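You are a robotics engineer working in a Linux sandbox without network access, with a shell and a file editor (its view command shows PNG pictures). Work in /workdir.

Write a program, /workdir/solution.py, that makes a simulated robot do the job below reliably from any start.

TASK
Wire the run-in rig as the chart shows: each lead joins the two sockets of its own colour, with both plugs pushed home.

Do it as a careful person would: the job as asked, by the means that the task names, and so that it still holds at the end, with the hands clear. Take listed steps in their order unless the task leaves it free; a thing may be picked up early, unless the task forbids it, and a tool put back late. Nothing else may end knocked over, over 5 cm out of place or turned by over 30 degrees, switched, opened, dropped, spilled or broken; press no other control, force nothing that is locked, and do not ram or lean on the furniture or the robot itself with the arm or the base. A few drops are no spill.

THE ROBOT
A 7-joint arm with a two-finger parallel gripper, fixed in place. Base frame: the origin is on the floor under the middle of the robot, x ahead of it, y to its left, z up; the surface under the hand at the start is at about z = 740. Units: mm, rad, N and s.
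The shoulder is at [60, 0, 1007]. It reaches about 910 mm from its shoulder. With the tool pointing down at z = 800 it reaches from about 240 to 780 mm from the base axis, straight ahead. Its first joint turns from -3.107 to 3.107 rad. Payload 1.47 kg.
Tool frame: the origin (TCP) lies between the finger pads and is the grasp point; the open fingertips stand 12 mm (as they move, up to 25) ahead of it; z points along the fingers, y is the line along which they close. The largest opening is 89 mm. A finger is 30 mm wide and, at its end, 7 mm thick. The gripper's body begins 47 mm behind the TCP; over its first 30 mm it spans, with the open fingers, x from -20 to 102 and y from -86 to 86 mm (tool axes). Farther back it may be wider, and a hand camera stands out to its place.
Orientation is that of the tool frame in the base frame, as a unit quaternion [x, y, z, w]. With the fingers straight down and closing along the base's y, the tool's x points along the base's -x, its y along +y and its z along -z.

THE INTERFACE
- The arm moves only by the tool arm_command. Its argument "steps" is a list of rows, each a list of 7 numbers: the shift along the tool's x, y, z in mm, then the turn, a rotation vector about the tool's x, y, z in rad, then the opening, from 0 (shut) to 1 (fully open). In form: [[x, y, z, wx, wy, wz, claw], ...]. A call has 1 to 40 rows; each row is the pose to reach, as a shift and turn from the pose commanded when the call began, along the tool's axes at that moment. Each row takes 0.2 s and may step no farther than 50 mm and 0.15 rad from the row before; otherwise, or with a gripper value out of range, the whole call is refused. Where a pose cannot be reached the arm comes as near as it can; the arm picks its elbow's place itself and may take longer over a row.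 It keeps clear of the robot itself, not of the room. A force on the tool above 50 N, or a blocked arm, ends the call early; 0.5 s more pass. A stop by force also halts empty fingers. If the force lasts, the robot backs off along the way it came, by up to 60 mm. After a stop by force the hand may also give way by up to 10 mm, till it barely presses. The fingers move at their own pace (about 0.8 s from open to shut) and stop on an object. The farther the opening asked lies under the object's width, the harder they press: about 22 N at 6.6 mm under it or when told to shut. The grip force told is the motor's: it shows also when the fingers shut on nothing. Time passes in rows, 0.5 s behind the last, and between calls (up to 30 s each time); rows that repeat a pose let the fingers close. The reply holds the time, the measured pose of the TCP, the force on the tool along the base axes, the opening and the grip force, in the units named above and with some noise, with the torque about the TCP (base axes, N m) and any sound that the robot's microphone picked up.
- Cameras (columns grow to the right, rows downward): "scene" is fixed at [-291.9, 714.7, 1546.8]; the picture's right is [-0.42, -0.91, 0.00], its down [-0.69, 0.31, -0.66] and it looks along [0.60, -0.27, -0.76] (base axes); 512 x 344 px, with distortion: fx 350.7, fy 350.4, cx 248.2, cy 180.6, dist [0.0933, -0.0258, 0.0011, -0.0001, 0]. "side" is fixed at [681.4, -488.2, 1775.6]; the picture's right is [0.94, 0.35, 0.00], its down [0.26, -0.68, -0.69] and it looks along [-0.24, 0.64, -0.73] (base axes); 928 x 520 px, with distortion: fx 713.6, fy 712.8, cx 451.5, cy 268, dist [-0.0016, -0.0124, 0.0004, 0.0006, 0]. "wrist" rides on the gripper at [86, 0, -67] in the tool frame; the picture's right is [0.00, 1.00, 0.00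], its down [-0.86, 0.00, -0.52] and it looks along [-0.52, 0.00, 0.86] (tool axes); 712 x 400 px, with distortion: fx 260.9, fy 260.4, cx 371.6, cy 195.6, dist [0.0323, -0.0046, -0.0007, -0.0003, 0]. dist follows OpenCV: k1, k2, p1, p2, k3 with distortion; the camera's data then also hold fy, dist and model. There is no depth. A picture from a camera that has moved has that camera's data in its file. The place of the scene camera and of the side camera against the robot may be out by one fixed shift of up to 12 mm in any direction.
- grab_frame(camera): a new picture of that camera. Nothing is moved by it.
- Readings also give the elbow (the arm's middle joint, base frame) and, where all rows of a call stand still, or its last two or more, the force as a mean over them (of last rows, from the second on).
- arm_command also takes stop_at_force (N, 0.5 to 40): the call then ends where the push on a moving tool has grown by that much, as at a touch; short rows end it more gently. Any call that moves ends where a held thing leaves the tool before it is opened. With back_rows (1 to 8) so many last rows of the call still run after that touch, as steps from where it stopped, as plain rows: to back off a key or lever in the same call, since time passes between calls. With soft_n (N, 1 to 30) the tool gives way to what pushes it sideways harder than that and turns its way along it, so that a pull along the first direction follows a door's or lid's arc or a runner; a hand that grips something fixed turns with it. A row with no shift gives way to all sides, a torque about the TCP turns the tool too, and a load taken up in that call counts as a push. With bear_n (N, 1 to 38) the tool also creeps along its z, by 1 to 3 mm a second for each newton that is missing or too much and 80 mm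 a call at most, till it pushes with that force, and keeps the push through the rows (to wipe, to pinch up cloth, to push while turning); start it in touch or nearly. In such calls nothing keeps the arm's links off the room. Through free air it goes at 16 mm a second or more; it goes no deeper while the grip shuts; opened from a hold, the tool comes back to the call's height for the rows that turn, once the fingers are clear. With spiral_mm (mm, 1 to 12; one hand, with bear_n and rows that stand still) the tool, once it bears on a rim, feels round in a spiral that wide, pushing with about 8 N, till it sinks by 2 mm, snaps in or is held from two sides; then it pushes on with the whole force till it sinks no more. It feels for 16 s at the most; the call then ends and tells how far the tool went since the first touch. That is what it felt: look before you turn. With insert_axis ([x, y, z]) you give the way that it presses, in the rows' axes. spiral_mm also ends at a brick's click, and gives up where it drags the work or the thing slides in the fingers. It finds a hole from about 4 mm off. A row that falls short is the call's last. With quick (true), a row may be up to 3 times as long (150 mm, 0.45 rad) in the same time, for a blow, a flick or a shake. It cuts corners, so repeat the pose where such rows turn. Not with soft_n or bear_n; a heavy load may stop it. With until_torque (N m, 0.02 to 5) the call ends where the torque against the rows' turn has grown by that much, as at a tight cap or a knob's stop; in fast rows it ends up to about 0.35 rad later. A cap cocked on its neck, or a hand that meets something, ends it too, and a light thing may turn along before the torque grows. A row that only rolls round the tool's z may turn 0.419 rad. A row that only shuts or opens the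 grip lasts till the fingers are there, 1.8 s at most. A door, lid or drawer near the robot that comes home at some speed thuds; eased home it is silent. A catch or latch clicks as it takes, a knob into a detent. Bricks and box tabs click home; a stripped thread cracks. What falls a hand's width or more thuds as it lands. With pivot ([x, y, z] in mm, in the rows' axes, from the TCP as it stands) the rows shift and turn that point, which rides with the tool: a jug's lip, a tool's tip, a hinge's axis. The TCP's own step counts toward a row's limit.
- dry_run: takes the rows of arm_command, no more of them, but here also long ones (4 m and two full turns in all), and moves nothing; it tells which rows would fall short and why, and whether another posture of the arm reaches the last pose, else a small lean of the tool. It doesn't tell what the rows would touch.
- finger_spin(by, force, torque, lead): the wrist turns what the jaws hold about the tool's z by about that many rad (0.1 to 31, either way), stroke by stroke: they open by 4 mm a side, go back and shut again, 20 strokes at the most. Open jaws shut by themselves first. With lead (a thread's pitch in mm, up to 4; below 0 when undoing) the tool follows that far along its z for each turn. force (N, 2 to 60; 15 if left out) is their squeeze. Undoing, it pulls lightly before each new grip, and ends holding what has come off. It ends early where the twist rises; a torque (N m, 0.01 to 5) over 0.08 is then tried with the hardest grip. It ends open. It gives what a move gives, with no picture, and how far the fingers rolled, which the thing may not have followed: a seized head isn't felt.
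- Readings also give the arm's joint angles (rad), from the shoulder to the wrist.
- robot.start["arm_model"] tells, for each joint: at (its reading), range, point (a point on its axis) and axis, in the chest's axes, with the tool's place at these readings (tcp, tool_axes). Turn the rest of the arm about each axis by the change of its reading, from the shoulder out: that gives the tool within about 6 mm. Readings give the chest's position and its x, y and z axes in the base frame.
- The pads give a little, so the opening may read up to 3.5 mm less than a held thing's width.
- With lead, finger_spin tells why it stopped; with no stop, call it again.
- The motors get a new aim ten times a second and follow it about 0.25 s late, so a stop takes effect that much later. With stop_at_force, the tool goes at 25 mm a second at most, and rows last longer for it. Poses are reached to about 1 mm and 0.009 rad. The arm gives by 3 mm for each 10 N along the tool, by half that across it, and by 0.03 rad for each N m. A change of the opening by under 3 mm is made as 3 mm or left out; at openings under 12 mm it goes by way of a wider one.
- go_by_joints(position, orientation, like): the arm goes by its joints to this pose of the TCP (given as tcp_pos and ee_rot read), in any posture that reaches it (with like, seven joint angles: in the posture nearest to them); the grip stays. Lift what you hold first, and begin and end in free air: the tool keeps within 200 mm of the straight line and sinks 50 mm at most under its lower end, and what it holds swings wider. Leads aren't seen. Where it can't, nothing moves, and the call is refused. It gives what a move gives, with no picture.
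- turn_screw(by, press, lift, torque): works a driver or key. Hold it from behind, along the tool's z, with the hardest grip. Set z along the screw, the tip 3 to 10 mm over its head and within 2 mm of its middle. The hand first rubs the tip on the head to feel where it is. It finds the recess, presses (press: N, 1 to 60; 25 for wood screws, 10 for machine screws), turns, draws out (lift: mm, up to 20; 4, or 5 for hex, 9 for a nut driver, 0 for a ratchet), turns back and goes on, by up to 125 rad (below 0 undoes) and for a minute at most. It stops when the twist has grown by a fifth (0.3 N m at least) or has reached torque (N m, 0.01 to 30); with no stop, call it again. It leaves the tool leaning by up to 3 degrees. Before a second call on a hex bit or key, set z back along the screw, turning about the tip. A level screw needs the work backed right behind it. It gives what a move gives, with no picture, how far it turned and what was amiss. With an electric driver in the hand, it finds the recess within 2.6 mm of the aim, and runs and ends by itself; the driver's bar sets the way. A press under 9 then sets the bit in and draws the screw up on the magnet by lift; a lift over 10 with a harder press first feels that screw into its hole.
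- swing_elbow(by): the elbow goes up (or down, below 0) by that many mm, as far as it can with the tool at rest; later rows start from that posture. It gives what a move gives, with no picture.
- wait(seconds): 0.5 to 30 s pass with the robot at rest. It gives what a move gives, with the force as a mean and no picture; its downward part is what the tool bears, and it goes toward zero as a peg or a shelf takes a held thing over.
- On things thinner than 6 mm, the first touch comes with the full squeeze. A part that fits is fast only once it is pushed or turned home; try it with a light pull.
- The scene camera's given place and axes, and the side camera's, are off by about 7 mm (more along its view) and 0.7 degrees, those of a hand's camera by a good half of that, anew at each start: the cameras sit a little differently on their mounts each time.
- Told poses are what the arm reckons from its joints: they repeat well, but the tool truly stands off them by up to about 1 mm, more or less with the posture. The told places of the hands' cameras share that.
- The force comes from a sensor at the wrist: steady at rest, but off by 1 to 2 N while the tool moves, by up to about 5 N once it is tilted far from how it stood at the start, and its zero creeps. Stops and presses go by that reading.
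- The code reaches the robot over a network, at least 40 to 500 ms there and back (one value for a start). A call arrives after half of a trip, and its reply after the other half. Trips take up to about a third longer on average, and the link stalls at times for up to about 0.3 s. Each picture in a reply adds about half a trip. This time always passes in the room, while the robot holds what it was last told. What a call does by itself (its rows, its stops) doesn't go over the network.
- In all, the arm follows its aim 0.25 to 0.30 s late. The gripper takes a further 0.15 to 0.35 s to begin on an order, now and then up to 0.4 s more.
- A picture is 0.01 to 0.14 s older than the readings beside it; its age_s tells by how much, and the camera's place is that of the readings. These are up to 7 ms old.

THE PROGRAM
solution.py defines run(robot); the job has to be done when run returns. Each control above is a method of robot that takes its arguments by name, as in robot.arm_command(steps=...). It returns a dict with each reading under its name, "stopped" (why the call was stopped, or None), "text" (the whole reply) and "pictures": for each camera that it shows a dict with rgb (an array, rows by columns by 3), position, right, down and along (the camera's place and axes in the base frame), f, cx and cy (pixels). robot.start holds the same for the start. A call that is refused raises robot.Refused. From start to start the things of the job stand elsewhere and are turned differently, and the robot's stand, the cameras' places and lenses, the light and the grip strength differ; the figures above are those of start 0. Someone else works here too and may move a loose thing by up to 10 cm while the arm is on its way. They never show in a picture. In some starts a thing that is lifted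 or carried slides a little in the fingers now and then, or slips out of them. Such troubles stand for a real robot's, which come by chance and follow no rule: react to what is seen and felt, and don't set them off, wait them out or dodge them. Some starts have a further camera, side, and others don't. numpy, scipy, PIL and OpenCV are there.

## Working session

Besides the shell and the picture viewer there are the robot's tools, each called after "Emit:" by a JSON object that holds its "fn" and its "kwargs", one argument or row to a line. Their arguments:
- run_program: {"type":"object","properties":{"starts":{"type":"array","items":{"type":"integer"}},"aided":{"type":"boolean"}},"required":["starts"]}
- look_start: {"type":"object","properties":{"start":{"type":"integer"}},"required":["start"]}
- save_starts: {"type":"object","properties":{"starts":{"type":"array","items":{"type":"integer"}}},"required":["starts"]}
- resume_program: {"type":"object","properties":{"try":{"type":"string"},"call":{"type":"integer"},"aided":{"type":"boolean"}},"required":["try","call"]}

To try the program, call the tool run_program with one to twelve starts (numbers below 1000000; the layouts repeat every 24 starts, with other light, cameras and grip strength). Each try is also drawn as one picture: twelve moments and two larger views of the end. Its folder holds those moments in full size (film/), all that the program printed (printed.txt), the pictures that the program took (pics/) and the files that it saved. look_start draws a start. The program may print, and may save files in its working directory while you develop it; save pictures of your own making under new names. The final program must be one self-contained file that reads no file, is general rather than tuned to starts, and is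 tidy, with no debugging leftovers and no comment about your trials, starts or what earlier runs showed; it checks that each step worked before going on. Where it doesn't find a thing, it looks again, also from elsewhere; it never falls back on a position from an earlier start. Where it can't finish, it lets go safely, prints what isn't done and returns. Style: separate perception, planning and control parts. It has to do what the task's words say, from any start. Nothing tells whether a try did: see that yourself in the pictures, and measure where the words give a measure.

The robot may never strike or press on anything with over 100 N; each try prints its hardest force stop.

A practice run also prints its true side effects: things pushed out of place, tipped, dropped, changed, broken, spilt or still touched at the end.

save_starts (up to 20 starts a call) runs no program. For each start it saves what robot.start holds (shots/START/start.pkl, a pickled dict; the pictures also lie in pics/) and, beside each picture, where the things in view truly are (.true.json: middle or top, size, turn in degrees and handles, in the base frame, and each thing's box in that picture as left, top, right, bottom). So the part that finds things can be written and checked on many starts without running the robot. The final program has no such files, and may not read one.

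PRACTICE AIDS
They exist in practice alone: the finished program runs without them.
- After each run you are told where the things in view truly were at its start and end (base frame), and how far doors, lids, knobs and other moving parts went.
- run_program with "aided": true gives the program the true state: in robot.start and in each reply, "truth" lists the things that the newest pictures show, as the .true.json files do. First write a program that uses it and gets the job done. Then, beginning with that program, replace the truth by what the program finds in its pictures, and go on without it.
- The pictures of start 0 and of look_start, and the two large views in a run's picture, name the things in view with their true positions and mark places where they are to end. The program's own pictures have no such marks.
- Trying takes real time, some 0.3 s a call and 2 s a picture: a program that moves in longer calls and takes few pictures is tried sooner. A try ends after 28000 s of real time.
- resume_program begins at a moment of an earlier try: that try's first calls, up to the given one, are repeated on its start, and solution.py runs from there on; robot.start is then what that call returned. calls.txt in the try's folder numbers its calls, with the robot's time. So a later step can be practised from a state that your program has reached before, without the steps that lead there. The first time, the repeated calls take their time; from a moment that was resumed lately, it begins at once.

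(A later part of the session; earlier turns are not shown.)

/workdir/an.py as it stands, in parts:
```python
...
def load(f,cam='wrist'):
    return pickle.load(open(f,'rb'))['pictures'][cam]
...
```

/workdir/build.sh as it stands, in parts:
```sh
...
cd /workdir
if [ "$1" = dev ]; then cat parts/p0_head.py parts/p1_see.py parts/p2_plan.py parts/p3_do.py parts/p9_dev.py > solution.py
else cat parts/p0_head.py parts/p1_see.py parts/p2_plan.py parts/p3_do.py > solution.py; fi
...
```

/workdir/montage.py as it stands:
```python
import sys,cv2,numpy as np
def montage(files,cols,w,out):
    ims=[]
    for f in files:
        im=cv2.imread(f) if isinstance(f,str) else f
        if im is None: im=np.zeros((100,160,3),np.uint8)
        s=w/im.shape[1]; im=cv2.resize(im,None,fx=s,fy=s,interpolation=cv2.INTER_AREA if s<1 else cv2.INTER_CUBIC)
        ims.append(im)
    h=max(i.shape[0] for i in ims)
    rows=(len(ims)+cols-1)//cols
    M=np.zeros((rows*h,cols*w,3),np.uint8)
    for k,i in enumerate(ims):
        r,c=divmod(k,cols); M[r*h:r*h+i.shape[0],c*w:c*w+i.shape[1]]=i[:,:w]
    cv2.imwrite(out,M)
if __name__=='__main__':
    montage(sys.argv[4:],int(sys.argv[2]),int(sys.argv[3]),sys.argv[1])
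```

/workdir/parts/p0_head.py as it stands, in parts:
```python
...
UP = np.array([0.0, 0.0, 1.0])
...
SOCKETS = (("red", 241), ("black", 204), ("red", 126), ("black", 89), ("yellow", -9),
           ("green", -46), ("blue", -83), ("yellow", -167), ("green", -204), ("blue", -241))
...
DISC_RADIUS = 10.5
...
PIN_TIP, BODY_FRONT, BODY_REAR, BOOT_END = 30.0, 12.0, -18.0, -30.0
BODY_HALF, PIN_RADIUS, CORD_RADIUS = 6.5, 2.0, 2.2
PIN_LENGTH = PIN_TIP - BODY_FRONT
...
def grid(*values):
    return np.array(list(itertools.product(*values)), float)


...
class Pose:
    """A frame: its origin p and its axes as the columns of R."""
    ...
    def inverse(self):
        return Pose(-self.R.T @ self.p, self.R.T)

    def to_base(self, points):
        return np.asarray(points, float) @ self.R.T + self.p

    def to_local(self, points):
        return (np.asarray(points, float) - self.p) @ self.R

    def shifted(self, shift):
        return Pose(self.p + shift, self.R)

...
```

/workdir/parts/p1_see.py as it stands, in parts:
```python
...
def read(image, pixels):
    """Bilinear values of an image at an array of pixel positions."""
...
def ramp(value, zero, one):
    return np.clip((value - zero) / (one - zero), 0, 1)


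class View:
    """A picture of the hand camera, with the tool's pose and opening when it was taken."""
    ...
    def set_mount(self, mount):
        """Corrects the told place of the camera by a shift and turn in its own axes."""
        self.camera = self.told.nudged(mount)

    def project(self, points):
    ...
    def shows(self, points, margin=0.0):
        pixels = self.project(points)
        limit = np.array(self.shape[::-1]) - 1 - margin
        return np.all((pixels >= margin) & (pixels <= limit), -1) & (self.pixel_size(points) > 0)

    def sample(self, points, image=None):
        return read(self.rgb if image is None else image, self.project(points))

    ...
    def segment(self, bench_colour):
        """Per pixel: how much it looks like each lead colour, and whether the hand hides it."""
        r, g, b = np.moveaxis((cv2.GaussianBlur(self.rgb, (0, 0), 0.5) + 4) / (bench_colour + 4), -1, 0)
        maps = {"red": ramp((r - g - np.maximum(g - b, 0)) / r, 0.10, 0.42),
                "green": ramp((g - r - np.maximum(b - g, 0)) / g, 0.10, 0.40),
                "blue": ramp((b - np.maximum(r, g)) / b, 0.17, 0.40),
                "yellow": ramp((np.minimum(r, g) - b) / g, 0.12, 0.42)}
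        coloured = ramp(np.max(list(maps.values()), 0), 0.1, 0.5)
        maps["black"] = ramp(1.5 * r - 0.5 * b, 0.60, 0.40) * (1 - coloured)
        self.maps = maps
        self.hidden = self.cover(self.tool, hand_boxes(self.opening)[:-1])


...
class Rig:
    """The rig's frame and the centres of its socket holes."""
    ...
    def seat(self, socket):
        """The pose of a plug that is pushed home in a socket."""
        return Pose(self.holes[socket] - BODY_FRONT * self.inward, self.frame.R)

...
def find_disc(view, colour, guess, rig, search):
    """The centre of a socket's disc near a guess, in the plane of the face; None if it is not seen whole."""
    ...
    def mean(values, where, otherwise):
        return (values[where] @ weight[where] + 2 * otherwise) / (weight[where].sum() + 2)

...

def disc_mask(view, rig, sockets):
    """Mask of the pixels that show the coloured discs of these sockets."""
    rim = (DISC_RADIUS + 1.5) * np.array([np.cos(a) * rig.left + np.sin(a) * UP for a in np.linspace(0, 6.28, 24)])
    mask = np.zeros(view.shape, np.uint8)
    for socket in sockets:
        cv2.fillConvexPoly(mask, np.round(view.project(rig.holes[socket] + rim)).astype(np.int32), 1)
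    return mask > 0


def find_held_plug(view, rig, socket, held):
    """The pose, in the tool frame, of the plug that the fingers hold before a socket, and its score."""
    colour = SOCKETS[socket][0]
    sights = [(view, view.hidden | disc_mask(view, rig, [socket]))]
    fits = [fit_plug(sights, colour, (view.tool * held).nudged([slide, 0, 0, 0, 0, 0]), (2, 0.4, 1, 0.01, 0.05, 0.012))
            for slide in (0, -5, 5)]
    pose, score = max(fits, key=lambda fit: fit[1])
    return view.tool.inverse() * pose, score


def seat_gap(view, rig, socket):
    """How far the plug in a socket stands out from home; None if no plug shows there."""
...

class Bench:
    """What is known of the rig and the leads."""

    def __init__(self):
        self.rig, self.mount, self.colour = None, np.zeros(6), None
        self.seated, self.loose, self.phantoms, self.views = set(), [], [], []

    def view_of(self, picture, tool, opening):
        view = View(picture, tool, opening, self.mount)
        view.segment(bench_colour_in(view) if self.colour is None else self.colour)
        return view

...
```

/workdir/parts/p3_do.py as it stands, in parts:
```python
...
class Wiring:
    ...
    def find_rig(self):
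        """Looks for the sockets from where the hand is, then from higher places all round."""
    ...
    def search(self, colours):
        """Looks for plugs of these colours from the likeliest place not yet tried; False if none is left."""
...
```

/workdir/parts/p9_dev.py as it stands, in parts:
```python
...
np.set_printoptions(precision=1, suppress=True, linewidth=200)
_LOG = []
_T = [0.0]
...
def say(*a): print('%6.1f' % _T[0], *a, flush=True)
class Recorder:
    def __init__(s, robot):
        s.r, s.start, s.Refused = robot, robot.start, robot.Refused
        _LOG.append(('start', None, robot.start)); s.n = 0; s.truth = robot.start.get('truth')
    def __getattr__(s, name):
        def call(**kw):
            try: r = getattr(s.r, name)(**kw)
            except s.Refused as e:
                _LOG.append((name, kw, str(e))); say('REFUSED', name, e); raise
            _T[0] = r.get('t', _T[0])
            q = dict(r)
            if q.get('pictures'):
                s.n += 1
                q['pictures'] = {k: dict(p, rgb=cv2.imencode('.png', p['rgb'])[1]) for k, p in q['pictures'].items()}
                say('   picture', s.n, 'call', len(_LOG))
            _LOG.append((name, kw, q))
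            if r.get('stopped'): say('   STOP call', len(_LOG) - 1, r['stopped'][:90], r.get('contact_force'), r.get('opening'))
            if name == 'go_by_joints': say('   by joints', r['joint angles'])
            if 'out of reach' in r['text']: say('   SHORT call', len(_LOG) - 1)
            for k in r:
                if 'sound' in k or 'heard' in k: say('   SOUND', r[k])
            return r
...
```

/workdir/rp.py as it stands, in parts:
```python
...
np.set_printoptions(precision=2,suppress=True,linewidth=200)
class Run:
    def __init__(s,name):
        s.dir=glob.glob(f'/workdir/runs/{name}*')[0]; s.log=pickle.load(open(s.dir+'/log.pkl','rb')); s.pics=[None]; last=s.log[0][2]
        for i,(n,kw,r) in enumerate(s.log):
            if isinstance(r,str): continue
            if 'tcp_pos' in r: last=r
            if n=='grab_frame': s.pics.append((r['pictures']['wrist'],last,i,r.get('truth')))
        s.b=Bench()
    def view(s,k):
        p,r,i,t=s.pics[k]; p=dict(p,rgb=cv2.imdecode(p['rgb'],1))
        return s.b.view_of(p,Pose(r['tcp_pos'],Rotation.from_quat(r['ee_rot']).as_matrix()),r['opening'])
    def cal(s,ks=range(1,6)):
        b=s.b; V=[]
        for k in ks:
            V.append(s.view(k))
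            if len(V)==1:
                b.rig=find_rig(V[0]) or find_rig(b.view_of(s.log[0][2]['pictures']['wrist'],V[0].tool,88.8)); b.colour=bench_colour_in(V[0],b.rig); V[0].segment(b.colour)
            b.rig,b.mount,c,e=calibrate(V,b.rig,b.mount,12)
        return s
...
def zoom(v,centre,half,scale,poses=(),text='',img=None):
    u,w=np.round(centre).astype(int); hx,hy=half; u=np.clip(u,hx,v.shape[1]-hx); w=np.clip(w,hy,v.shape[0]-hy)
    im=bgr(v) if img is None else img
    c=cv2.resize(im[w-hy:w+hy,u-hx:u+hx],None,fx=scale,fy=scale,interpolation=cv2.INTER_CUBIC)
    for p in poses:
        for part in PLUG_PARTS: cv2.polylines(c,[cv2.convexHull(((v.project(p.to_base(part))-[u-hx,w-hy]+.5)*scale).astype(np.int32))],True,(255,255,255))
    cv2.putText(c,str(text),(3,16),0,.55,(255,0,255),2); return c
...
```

View /workdir/tmp/m.png

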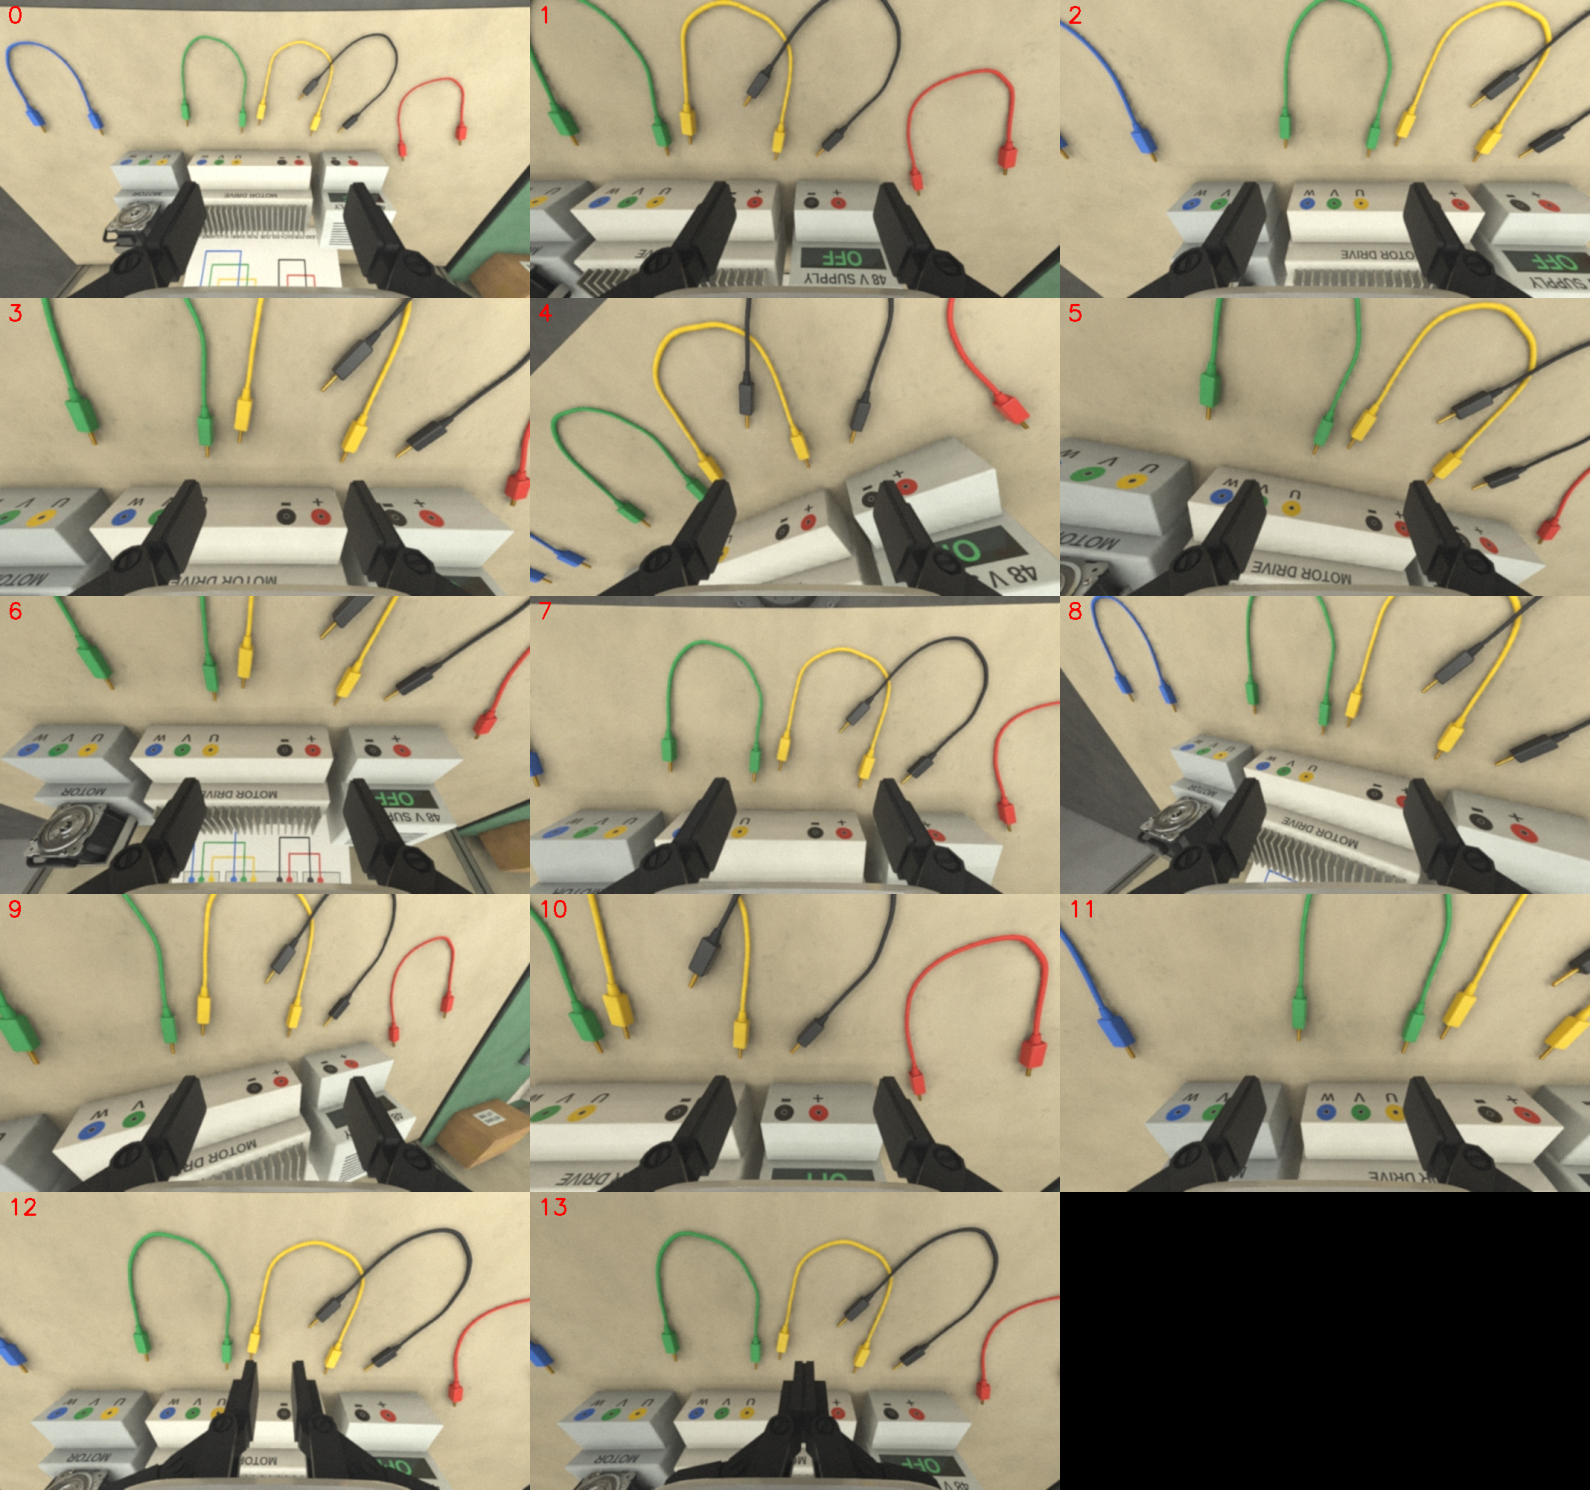

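```bash
cd /workdir && ls -la runs/007_start0 | head -20; ls runs/007_start0/pics | head -8; ls runs/007_start0/pics | wc -l; cat runs/007_start0/pics/$(ls runs/007_start0/pics | grep json | sed -n 8p); head -30 runs/007_start0/calls.txt; ls -la runs/004_start0 | head -8
```

```text
total 1644
drwxr-xr-x  4 agent agent    4096 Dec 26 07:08 .
drwxr-xr-x 10 agent agent    4096 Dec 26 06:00 ..
-rw-r--r--  1 agent agent   23964 Jan  1  1970 calls.txt
drwxr-xr-x  2 agent agent    4096 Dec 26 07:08 film
-rw-r--r--  1 agent agent 1500993 Jan  1  1970 film.png
drwxr-xr-x  2 agent agent   20480 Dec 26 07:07 pics
-rw-r--r--  1 agent agent   43211 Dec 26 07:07 printed.txt
-rw-r--r--  1 agent agent   70526 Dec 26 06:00 solution.py
000_scene.json
000_scene.png
000_side.json
000_side.png
000_wrist.json
000_wrist.png
002_wrist.json
002_wrist.png
364
{"position": [399.9, 190.4, 964.4], "right": [-0.5561, 0.7905, -0.2567], "down": [0.6217, 0.6006, 0.5029], "along": [0.5516, 0.12, -0.8254], "f": 260.9, "cx": 371.6, "cy": 195.6, "fy": 260.4, "dist": [0.0323, -0.0046, -0.0007, -0.0003, 0], "model": "radial", "age_s": 0.077}1 2.5 s arm_command
2 2.5 s grab_frame
3 5.2 s arm_command
4 5.3 s grab_frame
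5 7.4 s arm_command
6 7.5 s grab_frame
7 10.0 s arm_command
8 10.0 s grab_frame
9 13.2 s arm_command
10 13.2 s grab_frame
11 37.3 s arm_command
12 37.3 s grab_frame
13 39.3 s arm_command
14 42.1 s arm_command
15 44.1 s arm_command
16 48.0 s arm_command
17 54.2 s arm_command
18 54.3 s grab_frame
19 56.2 s arm_command
20 58.4 s arm_command
21 60.8 s arm_command
22 61.8 s arm_command
23 63.5 s arm_command
24 64.7 s arm_command
25 64.8 s grab_frame
26 70.6 s arm_command
27 70.7 s grab_frame
28 73.5 s arm_command
29 76.3 s arm_command
30 78.0 s arm_command
total 12928
drwxr-xr-x  4 agent agent    4096 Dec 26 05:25 .
drwxr-xr-x 10 agent agent    4096 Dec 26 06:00 ..
-rw-r--r--  1 agent agent     585 Jan  1  1970 calls.txt
drwxr-xr-x  2 agent agent    4096 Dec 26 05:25 film
-rw-r--r--  1 agent agent 1112655 Jan  1  1970 film.png
drwxr-xr-x  2 agent agent    4096 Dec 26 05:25 pics
-rw-r--r--  1 agent agent       0 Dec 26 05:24 printed.txt
```

```bash
cd /workdir && python3 - <<'EOF'
s=open('parts/p9_dev.py').read()
s=s.replace("q['pictures'] = {k: dict(p, rgb=cv2.imencode('.png', p['rgb'])[1]) for k, p in q['pictures'].items()}","q['pictures'] = {k: dict(p, rgb=None) for k, p in q['pictures'].items()}")
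s=s.replace("_LOG.append(('start', None, robot.start))","_LOG.append(('start', None, dict(robot.start, pictures={k: dict(p, rgb=None) for k, p in robot.start['pictures'].items()})))")
s=s.replace("            try: r = getattr(s.r, name)(**kw)","            if _T[0] - s.start['t'] > LIMIT: raise TimeoutError('watchdog')\n            try: r = getattr(s.r, name)(**kw)")
s=s.replace("_LOG = []","LIMIT = 650\n_LOG = []")
s=s.replace("r['stopped'][:90]","('force' if 'as much as was asked' in r['stopped'] else r['stopped'][:150])")
s=s.replace("say('   SOUND', r[k])","say('   SOUND', k, repr(r[k]))")
open('parts/p9_dev.py','w').write(s)
s=open('rp.py').read()
a=s.index('class Run:'); b=s.index('    def cal(')
s=s[:a]+'''import json,os
class Run:
    def __init__(s,name):
        s.dir=glob.glob(f'/workdir/runs/{name}*')[0]; s.b=Bench()
        s.calls=[None]+sorted(int(os.path.basename(f).split('_')[0]) for f in glob.glob(s.dir+'/pics/*_wrist.png'))[1:]
        s.log=pickle.load(open(s.dir+'/log.pkl','rb')) if os.path.exists(s.dir+'/log.pkl') else None
    def pic(s,call):
        f=s.dir+'/pics/%03d_wrist'%call; return dict(json.load(open(f+'.json')),rgb=cv2.imread(f+'.png')[:,:,::-1])
    def view(s,k,opening=88.8):
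        c=s.calls[k]; p=s.pic(c)
        if s.log:
            r=[r for n,kw,r in s.log[:c] if not isinstance(r,str) and 'tcp_pos' in r][-1]
            return s.b.view_of(p,Pose(r['tcp_pos'],Rotation.from_quat(r['ee_rot']).as_matrix()),r['opening'])
        d0=pickle.load(open('/workdir/shots/0/start.pkl','rb')); t0=Pose(d0['tcp_pos'],Rotation.from_quat(d0['ee_rot']).as_matrix())
        cam=t0.inverse()*View(d0['pictures']['wrist'],None,0,np.zeros(6)).told
        return s.b.view_of(p,View(p,None,0,np.zeros(6)).told*cam.inverse(),opening)
'''+s[b:]
s=s.replace("find_rig(b.view_of(s.log[0][2]['pictures']['wrist'],V[0].tool,88.8))","find_rig(b.view_of(s.pic(0),V[0].tool,88.8))")
open('rp.py','w').write(s)
EOF
python3 - <<'EOF'
from rp import *
r=Run('007').cal()
ims=[]
for k in (7,10,11,12,13,18,21,26,27,28,29,30,36,42,47,52,53,54):
    v=r.view(k,13); ims.append(zoom(v,(370,290),(26,65),6,text=k))
montage(ims,6,266,'tmp/m.png')
EOF
grep -B1 held runs/007_start0/printed.txt | grep -v '^--' | paste - - | cut -c1-130 | head -24
```

```text
  54.2    picture 7 call 18	  54.2    held [0.3 0.6 0.2] [ 0.2  0.8 -0.4] 0.95
  88.3    picture 10 call 33	  88.3    held [1.5 0.2 0.3] [-0.1 -0.6 -1.1] 0.83
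  94.5    picture 11 call 38	  94.5    held [ 1.6  0.1 -1. ] [ 0.3 -5.9  0.2] 0.78
 101.2    picture 12 call 43	 101.2    held [-2.6  0.2  2.5] [0.2 8.6 0.4] 0.95
 107.5    picture 13 call 48	 107.5    held [-0.8 -0.1  0.4] [-0.1 -0.9 -0.7] 0.83
 171.3    picture 18 call 81	 171.3    held [ 0.2  0.6 -1.1] [-0.  -0.7  0.4] 0.90
 216.3    picture 21 call 98	 216.3    held [ 1.   0.8 -0.4] [-0.4 -0.9 -0. ] 0.84
 274.8    picture 26 call 129	 274.8    held [-0.3  0.4  0.8] [ 0.3 -4.7  0.4] 0.73
 281.3    picture 27 call 134	 281.3    held [-3.   0.5  3.1] [0.2 5.9 0.1] 0.71
 287.8    picture 28 call 139	 287.8    held [-1.4 -0.2  0.6] [ 0.3 -2.7 -0.2] 0.85
 294.4    picture 29 call 144	 294.4    held [-0.8  0.3  0.8] [ 0.4 -5.9  0.7] 0.69
 301.4    picture 30 call 149	 301.4    held [-2.6 -0.1  2.1] [ 0.1  7.8 -0.8] 0.92
 308.1    picture 31 call 154	 308.1    held [-1.2  0.5  1.7] [ 0.4 -3.   0.6] 0.65
 358.7    picture 34 call 172	 358.7    held [0.7 0.6 0.1] [ 0.2  0.2 -0.1] 0.92
 420.9    picture 39 call 203	 420.9    held [ 0.2  0.9 -0.5] [-0.3  0.1 -0.2] 0.86
 493.4    picture 45 call 238	 493.4    held [0.1 0.6 0.1] [0.2 0.4 0.1] 0.99
 547.5    picture 50 call 265	 547.5    held [0.1 0.7 1.3] [ 0.4  0.9 -0.7] 0.99
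 554.1    picture 51 call 270	 554.1    held [-0.8 -0.1  0.8] [0.3 1.2 0.3] 0.99
 560.6    picture 52 call 275	 560.6    held [-1.5 -0.1  0.9] [ 0.2 -0.5  0.3] 0.98
 566.7    picture 53 call 280	 566.7    held [-1.5  0.3  0.9] [ 0.2 -0.1 -0.1] 0.98
 572.8    picture 54 call 285	 572.8    held [-1.  -0.   0.6] [0.2 0.1 0.1] 0.98
 579.2    picture 55 call 290	 579.2    held [1.  0.3 0.2] [ 0.3  1.7 -0.1] 0.98
 623.5    picture 58 call 308	 623.5    held [-0.8  0.5  2.8] [ 0.3  2.4 -0.6] 0.98
 630.1    picture 59 call 313	 630.1    held [ 0.5 -0.   0.7] [0.4 1.2 0.3] 0.98
```

View /workdir/tmp/m.png

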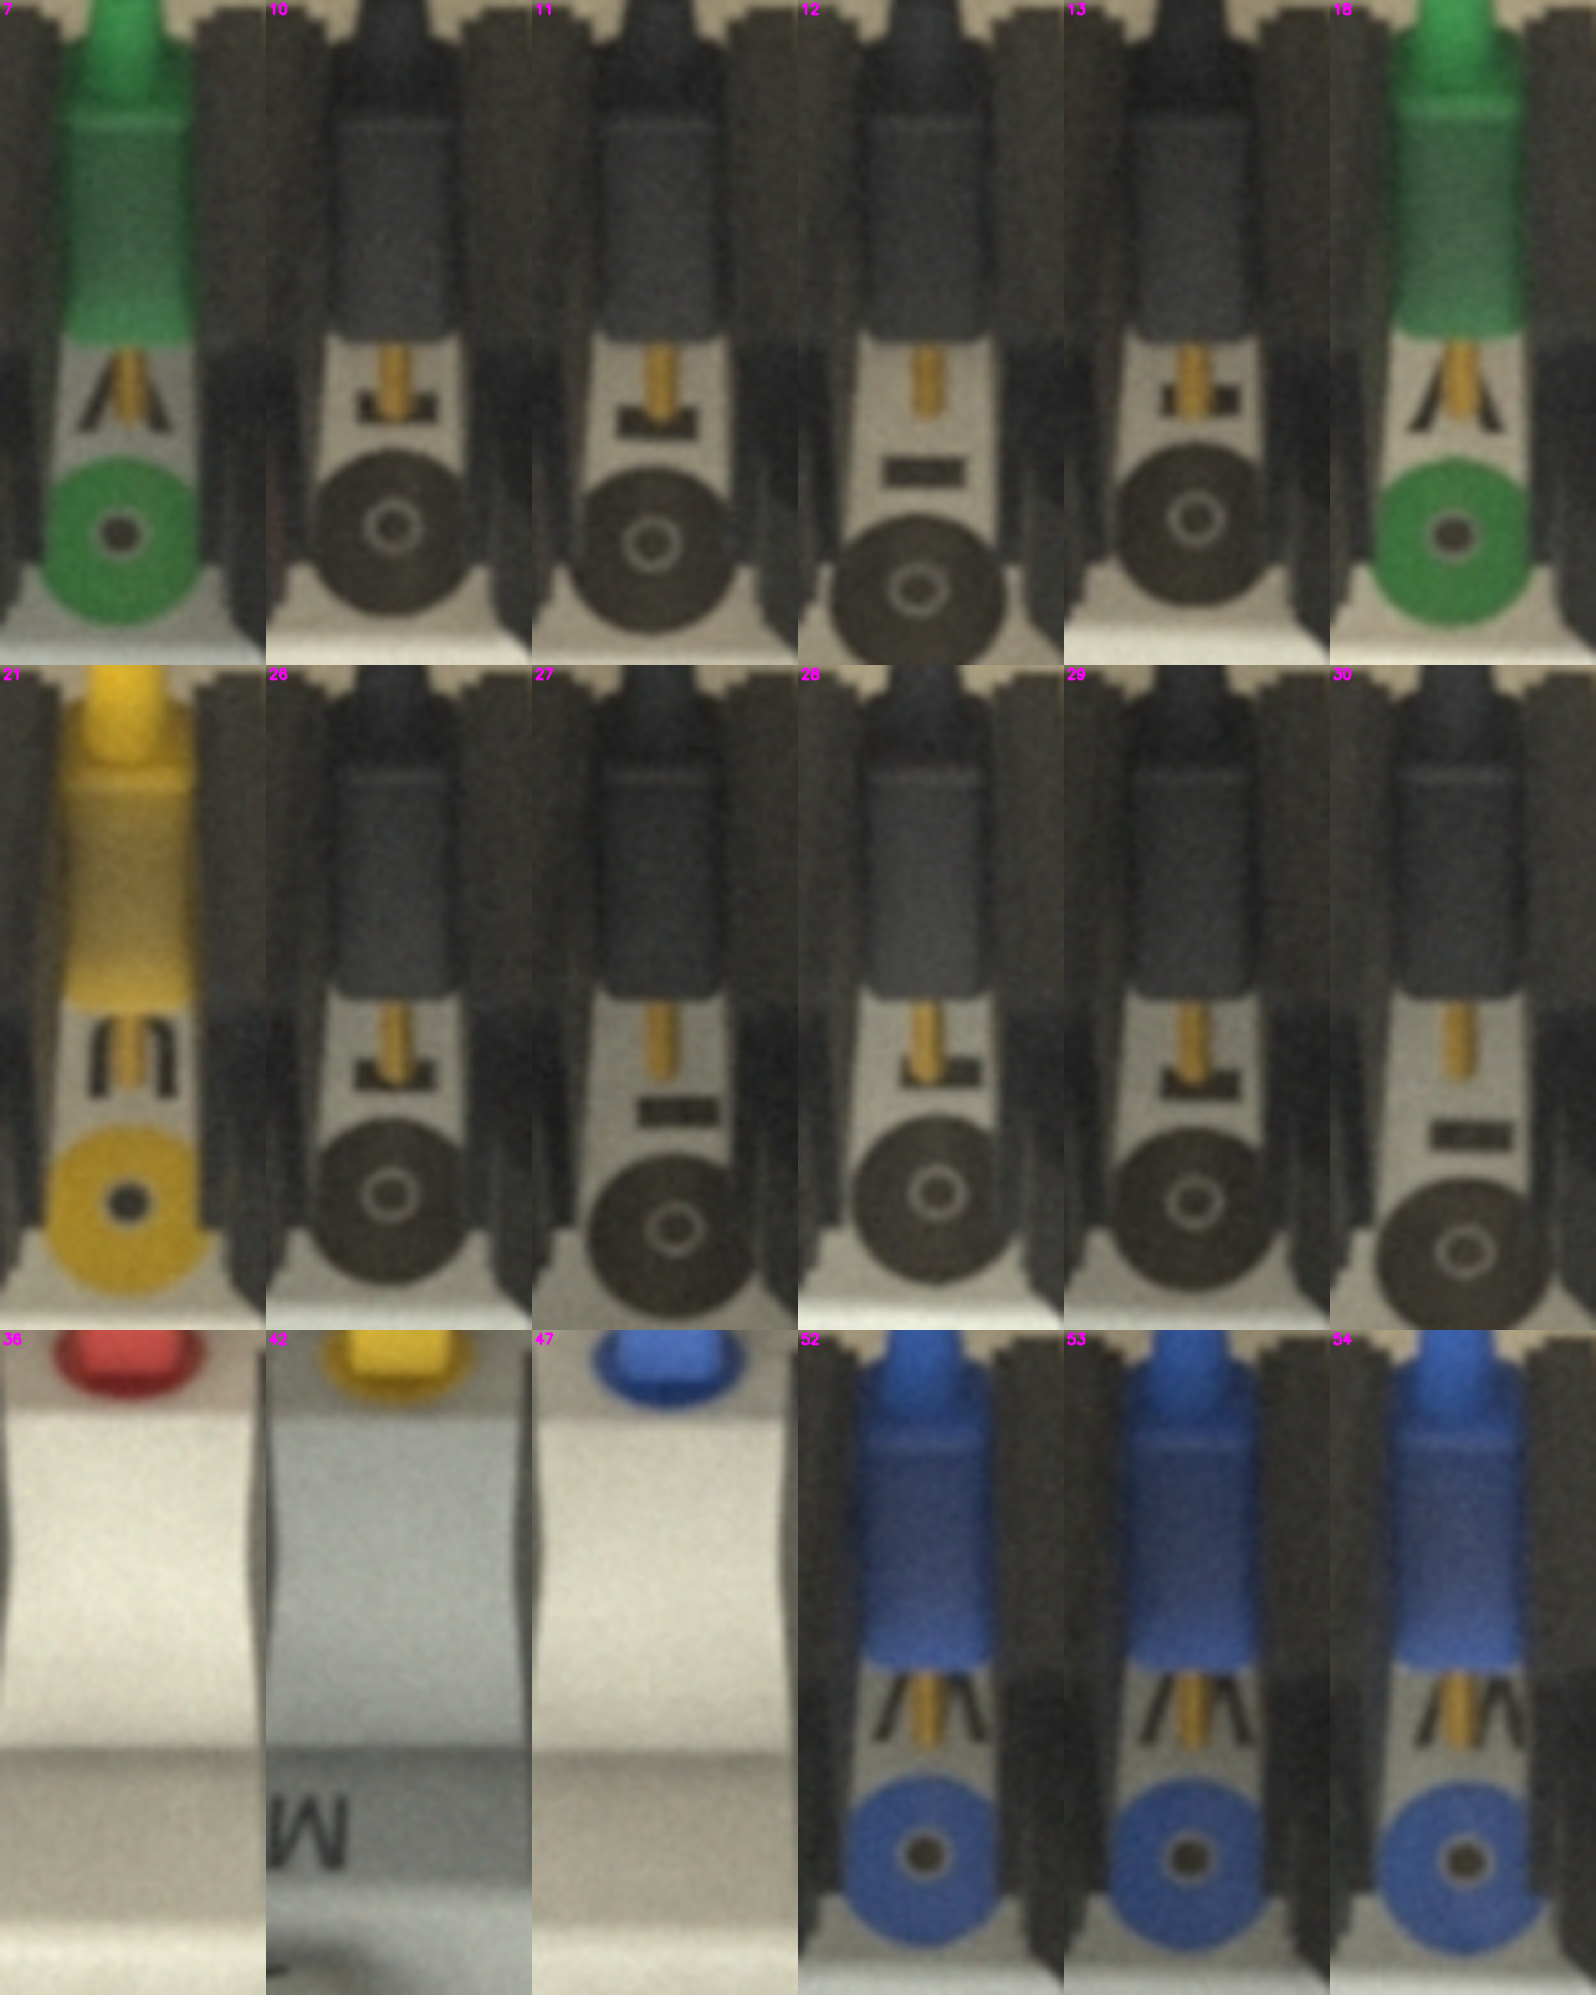

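```bash
cd /workdir && python3 - <<'EOF'
from rp import *
r=Run('007').cal()
ims=[]
H,M=pickle.load(open('tmp/cal0.pkl','rb'))
for k,s,op in ((8,8,24),(14,3,24),(19,5,24),(22,4,24),(35,2,24),(40,7,24),(46,6,24),(166,4,88),(166,5,88),(166,6,88),(177,0,88),(177,1,88)):
    v=r.view(k,op); g=seat_gap(v,r.b.rig,s); seat=r.b.rig.seat(s)
    ims.append(zoom(v,v.project(seat.to_base([-8,0,0])),(30,42),7,[seat],text='%d %s'%(k,g and round(g,1))))
    others=[(j,find_disc(v,SOCKETS[j][0],r.b.rig.holes[j],r.b.rig,4)) for j in range(10) if v.shows(r.b.rig.holes[j])]
    print(k,[(j,(r.b.rig.frame.R.T@(c-r.b.rig.holes[j]))[1:]) for j,c in others if c is not None])
    v.set_mount(M); print(k,g,seat_gap(v,Rig(H),s))
montage(ims,4,400,'tmp/m.png')
EOF
```

```text
8 [(4, array([ 0.48, -0.58])), (5, array([ 0.33, -0.53])), (6, array([ 0.17, -0.51])), (7, array([-0.06, -0.21])), (8, array([0.27, 0.69]))]
8 1.887350955211397 1.8154477894371175
14 [(0, array([ 0.26, -0.43])), (1, array([ 0.2 , -0.46])), (2, array([-0.41, -0.4 ])), (4, array([-0.11, -0.11])), (5, array([-0.  , -0.27])), (6, array([-0.05, -0.27]))]
14 2.6994421833305196 2.1318784399428217
19 [(2, array([ 0.36, -0.37])), (4, array([-0.33,  0.04])), (5, array([ 0.5 , -0.16])), (7, array([0.06, 0.23])), (9, array([0.22, 0.14]))]
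19 1.8315581489803396 1.5342955862290981
22 [(1, array([ 0.98, -0.93])), (2, array([ 0.2 , -0.96])), (4, array([-0.03, -0.71])), (6, array([-0.35, -0.65])), (7, array([-0.42, -0.33])), (9, array([-0.36, -0.69]))]
22 2.7028956437952543 2.395591726917588
35 [(0, array([ 0.35, -0.62])), (1, array([ 0.15, -0.75])), (2, array([-0.02, -0.25])), (6, array([ 0.33, -0.51]))]
35 2.467396547865321 1.9369696987986609
40 [(6, array([ 0.16, -0.36])), (9, array([-0.04, -0.25]))]
40 2.711144153082111 2.6324281357371824
46 [(5, array([-0.63,  0.29])), (6, array([ 0.35, -0.63])), (9, array([-0.22, -0.27]))]
46 2.201619652468638 1.985107946241829
166 [(5, array([0.05, 0.02])), (6, array([ 0.68, -0.94]))]
166 3.320437652119783 3.0884704161367833
166 [(5, array([0.05, 0.02])), (6, array([ 0.68, -0.94]))]
166 3.001945117862842 2.8087467042907788
166 [(5, array([0.05, 0.02])), (6, array([ 0.68, -0.94]))]
166 2.82690395911786 2.6307928958645364
177 [(0, array([-1.01, -0.75]))]
177 3.8277120609820328 3.297039799772927
177 [(0, array([-1.01, -0.75]))]
177 4.10300667513918 3.684437644643805
```

View /workdir/tmp/m.png

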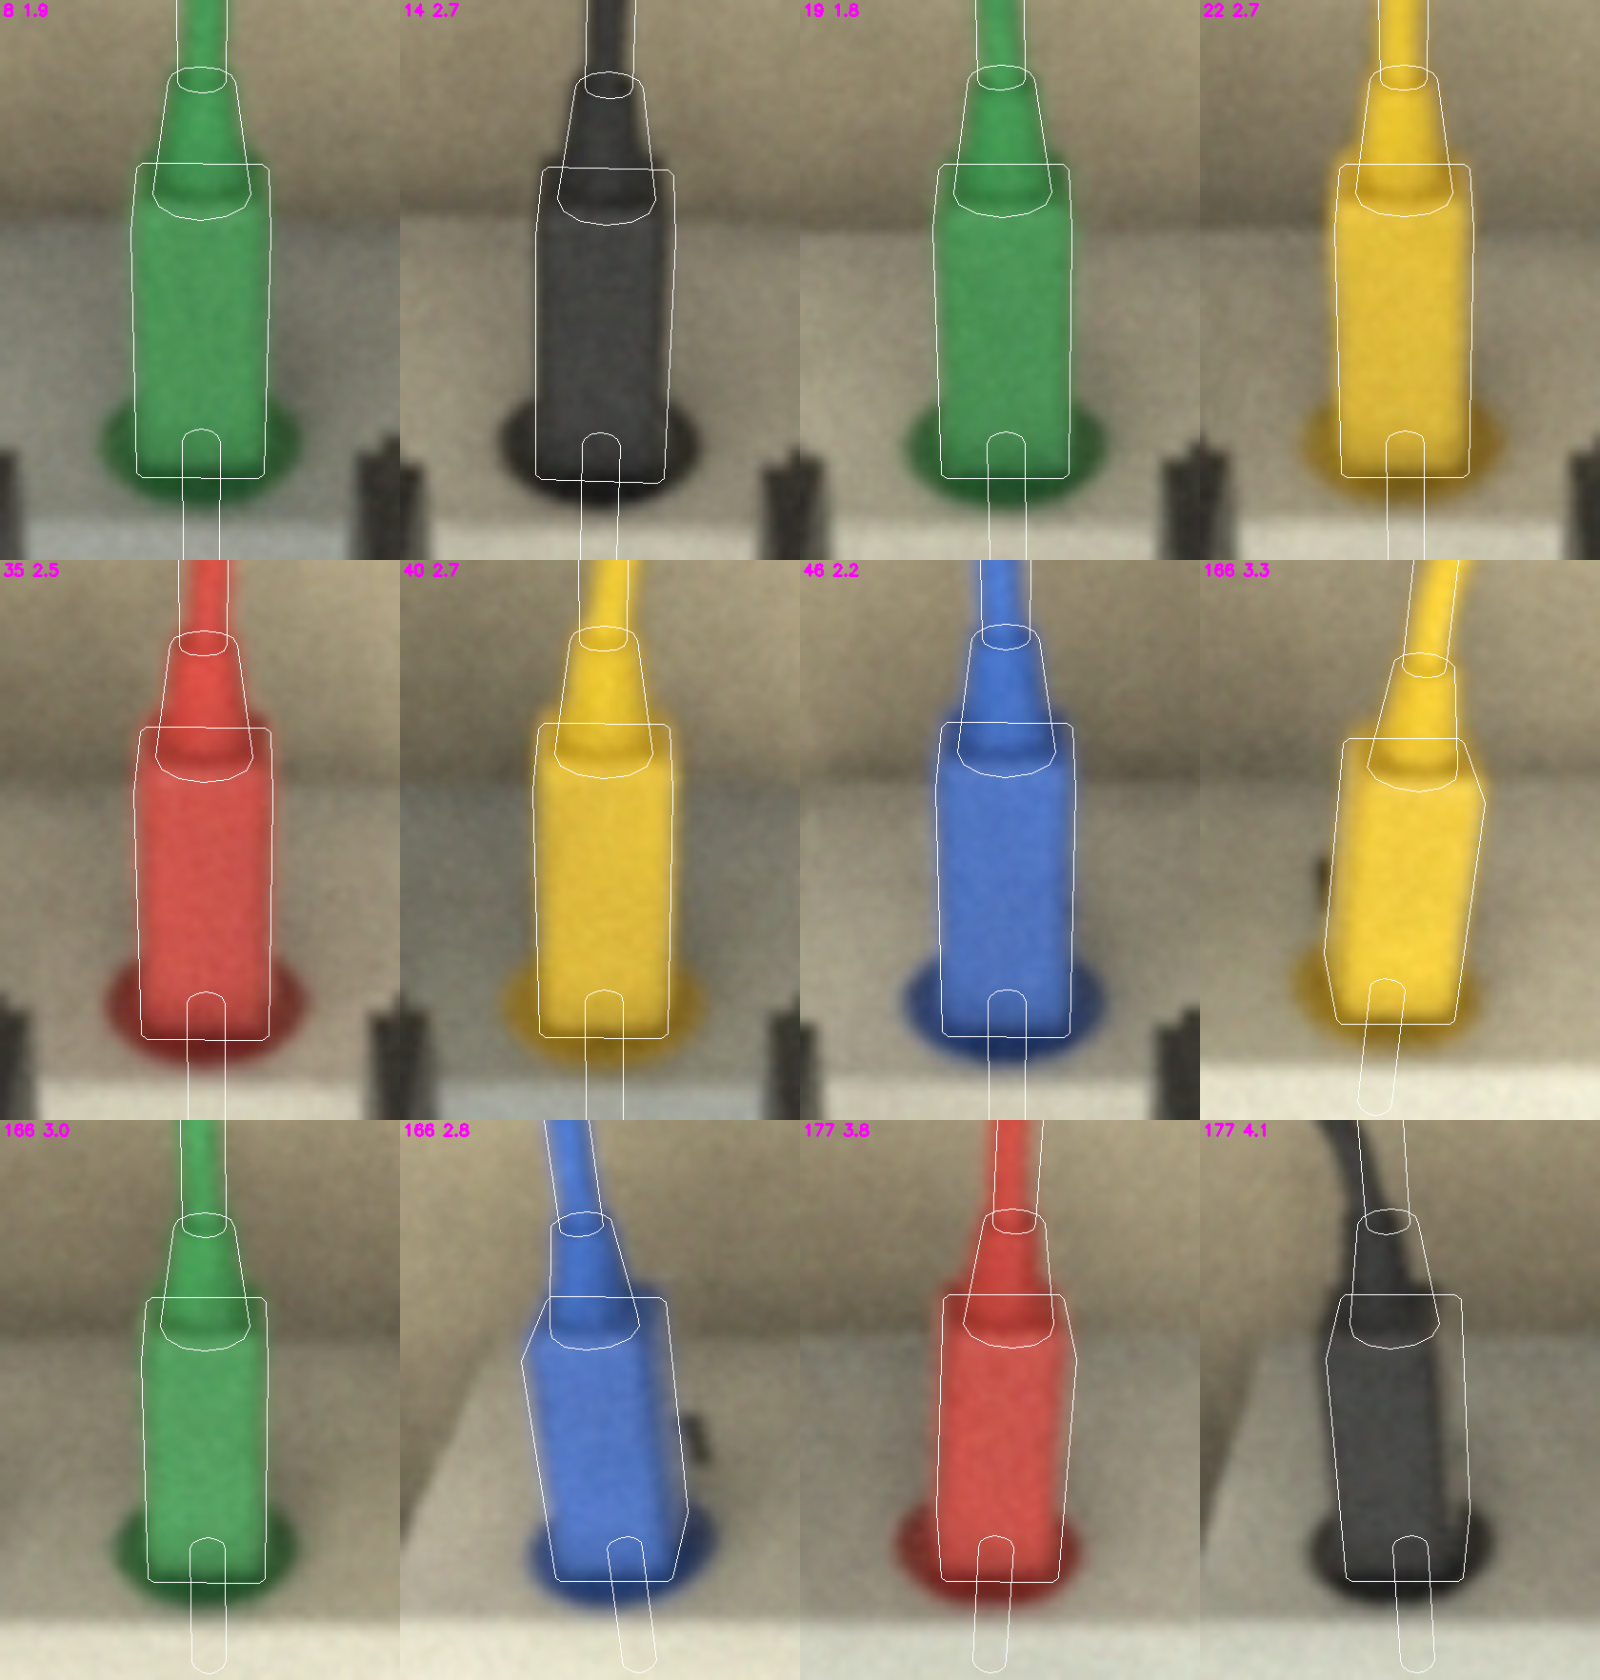

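```bash
cd /workdir && python3 - <<'EOF'
s=open('parts/p1_see.py').read()
a=s.index('def find_held_plug('); b=s.index('class Bench:')
s=s[:a]+'''def find_pin(view, plug):
    """Where a held plug's pin shows, in the frame in which the plug is thought to lie.

    Returns the shift of its tip along and across that frame, and by how much it looks too long; None if it is not seen.
    """
    along, across = np.arange(BODY_FRONT - 4, PIN_TIP + 14, 0.2), np.arange(-7, 7.01, 0.2)
    r, g, b = (view.sample(plug.to_base(grid(along, across, [0]))) / view.bench_colour).T
    brass = (r + 0.5 * g - 1.5 * b).reshape(len(along), len(across))
    offsets = np.arange(-2, 2.01, 0.1)
    middles = ramp(np.abs(across - offsets[:, None]), 2.0, 1.0)
    flanks = [ramp(np.abs(across - offsets[:, None] - side), 1.0, 0.5) for side in (-4, 4)]
    middle, *sides = (brass @ (mask / mask.sum(1, keepdims=True)).T for mask in [middles] + flanks)
    contrast = middle - np.maximum(*sides)
    usual = along > BODY_FRONT + 6
    column = np.argmax(np.maximum(contrast[usual], 0).sum(0))
    profile = ndimage.uniform_filter1d(contrast[:, column], 5)
    peak = np.argmax(ndimage.uniform_filter1d(profile, 35))
    labels, _ = ndimage.label(profile > 0.5 * profile[peak])
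    shown = along[labels == labels[peak]]
    if profile[peak] < 0.08 or shown[-1] > along[-3]:
        return None
    slope = np.divide(*np.abs(plug.to_local(view.camera.p) - [PIN_TIP, 0, 0])[[0, 2]])
    tip = shown[-1] - PIN_RADIUS * (np.hypot(1, slope) - 1)
    return tip - PIN_TIP, offsets[column], tip - shown[0] - (PIN_LENGTH - BODY_HALF * slope)


def seat_gap(view, rig, socket):
    """How far the plug in a socket stands out from home; None if no plug shows there."""
    colour, seat = SOCKETS[socket][0], rig.seat(socket)
    gaps = np.arange(-3, PIN_LENGTH, 0.1)
    body = view.sample(seat.to_base(grid(np.arange(-17, -6), (-3, 0, 3), [BODY_HALF])), view.maps[colour])
    if body.mean() < 0.6:
        return None

    def edge(points, positions):
        """The position of the sharpest change of colour along rows of points."""
        colours = view.sample(points.reshape(len(positions), -1, 3)).mean(1)
        change = np.linalg.norm(ndimage.gaussian_filter1d(colours, 7, 0, order=1, mode="nearest"), axis=1)
        return positions[np.argmax(change)]

    lifts = np.arange(-2.5, 2.6, 0.1)
    rim = np.array([[BODY_FRONT, DISC_RADIUS * np.sin(a), DISC_RADIUS * np.cos(a)] for a in np.linspace(-0.4, 0.4, 7)])
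    seat = seat.shifted(edge(seat.to_base(rim + lifts[:, None, None] * UP), lifts) * UP)
    slope = np.divide(*np.abs(seat.to_local(view.camera.p) - [BODY_FRONT, 0, 0])[[0, 2]])
    gaps = gaps[gaps > (BODY_HALF + 2.5 - DISC_RADIUS) * slope]
    return edge(seat.to_base(grid(BODY_FRONT - gaps, np.arange(-4, 4.1), [BODY_HALF])), gaps)


'''+s[b:]
a=s.index('def disc_mask('); b=s.index('def find_pin(')
s=s[:a]+s[b:]
s=s.replace("        self.maps = maps\n","        self.maps, self.bench_colour = maps, bench_colour\n")
open('parts/p1_see.py','w').write(s)
EOF
python3 - <<'EOF'
from rp import *
r=Run('007').cal()
L=open(r.dir+'/printed.txt').read().split('\n')
k=0;held=None
out={}
for l in L:
    m=re.search(r'picture (\d+)',l)
    if m: k=int(m[1])
    m=re.search(r'grasp \[(.*)\]',l)
    if m: held=Pose(np.array(m[1].split(),float),np.diag([-1,1,-1.])); print('--',held.p)
    if 'MOVE' in l: col=l[13:22]
    if ' held ' in l and k<100:
        v=r.view(k,13); x=find_pin(v,v.tool*held); print(k,col,x and np.array(x))
    m=re.search(r'gap (\d) (\S+)',l)
    if m:
        v=r.view(k,24); g=seat_gap(v,r.b.rig,int(m[1])); out.setdefault(int(m[1]),[]).append(g and round(float(g),1))
for s in sorted(out): print(s,out[s])
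v=r.view(8,24); print([seat_gap(v,r.b.rig,j) for j in range(4,10)])
v=r.view(14,24); print([seat_gap(v,r.b.rig,j) for j in range(0,6)])
EOF
```

```text
-- [-8.2  0.  20.3]
7 'green',  [0.22 0.2  1.07]
-- [-7.  -0.  20.6]
10 'black',  [1.65 0.2  1.19]
11 'black',  [1.65 0.2  1.19]
12 'black',  [1.45 0.4  0.79]
13 'black',  [1.65 0.4  0.99]
-- [-8.1 -0.  20.2]
18 'green',  [-0.58  0.4   1.27]
-- [-7.7  0.  20. ]
21 'yellow', [0.82 0.3  1.87]
-- [-7.8 -0.  21. ]
26 'black',  [0.84 0.2  1.8 ]
27 'black',  [0.84 0.3  2.  ]
28 'black',  [0.84 0.4  2.  ]
29 'black',  [1.04 0.3  2.  ]
30 'black',  [0.84 0.2  1.8 ]
31 'black',  [1.04 0.4  2.  ]
-- [-8.4 -0.  20.2]
34 'red', '[ [1.42 0.4  2.09]
-- [-8.2 -0.  20. ]
39 'yellow', [1.01 0.4  1.89]
-- [-7.5 -0.  21.4]
45 'blue', ' [0.86 0.4  1.56]
-- [-7.6 -0.  21. ]
50 'blue', ' [1.45 0.1  1.39]
51 'blue', ' [1.85 0.4  1.99]
52 'blue', ' [1.65 0.4  1.59]
53 'blue', ' [1.65 0.4  1.79]
54 'blue', ' [1.05 0.2  0.99]
55 'blue', ' [1.45 0.2  1.59]
-- [-7.7 -0.  19.9]
58 'blue', ' [2.62 0.4  1.27]
59 'blue', ' [2.62 0.3  1.27]
60 'blue', ' [2.42 0.4  1.07]
61 'blue', ' [2.62 0.4  1.27]
62 'blue', ' [2.62 0.4  1.47]
-- [-8.5  0.  19.8]
70 'red', '[ [0.81 0.3  2.32]
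-- [ 0.1 -0.  19.7]
-- [-8.4  0.  21.5]
78 'black',  [0.05 0.2  0.6 ]
79 'black',  [-0.35  0.4   0.2 ]
-- [-8.2 -0.  20.8]
82 'black',  [0.23 0.4  1.24]
83 'black',  [0.23 0.4  1.24]
84 'black',  [0.03 0.4  0.84]
-- [-8.7  0.  20. ]
87 'black',  [1.41 0.3  2.52]
88 'black',  [1.01 0.2  2.12]
89 'black',  [0.81 0.2  1.92]
90 'black',  [1.41 0.4  2.52]
91 'black',  [0.81 0.4  1.92]
-- [-9.  -0.  20.5]
94 'black',  [1.61 0.4  2.3 ]
95 'black',  [1.01 0.4  1.5 ]
-- [-8.8  0.  20.2]
98 'black',  [0.41 0.4  1.31]
99 'black',  [0.21 0.2  1.31]
-- [-7.9 -0.  20.6]
-- [-8.2  0.  20.2]
-- [-8.4  0.  20.5]
0 [1.5, 1.8, 1.7, 1.6, 1.8, 1.9, 1.6, 2.1, 1.9]
1 [5.9, 1.6, 1.4, 1.1, 1.8, 1.5]
2 [1.8, 1.5, 1.8, 1.8, 1.9, 1.5, 1.6, 1.5, 1.6]
3 [1.6, 1.6, 1.7, 1.3, 1.7, 1.6, 1.5, 1.8, 1.5]
4 [2.4, 2.0, 2.2, 2.7, 2.1, 1.7, 2.8, 1.7, 2.9]
5 [1.9, 1.8, 1.7, 1.7, 1.7, 1.7, 2.2]
6 [1.4, 1.7, 1.3, 1.6, 1.5, 1.8, 1.7]
7 [2.8, 2.9, 3.0, 2.9, 3.2, 2.7, 2.7, 2.9, 2.9]
8 [1.9, 2.0, 2.0, 2.0, 2.4]
9 [1.9, 1.8, 1.8, 1.8, 1.8]
[None, None, None, None, np.float64(1.900000000000004), None]
[None, None, None, np.float64(1.600000000000004), None, None]
```

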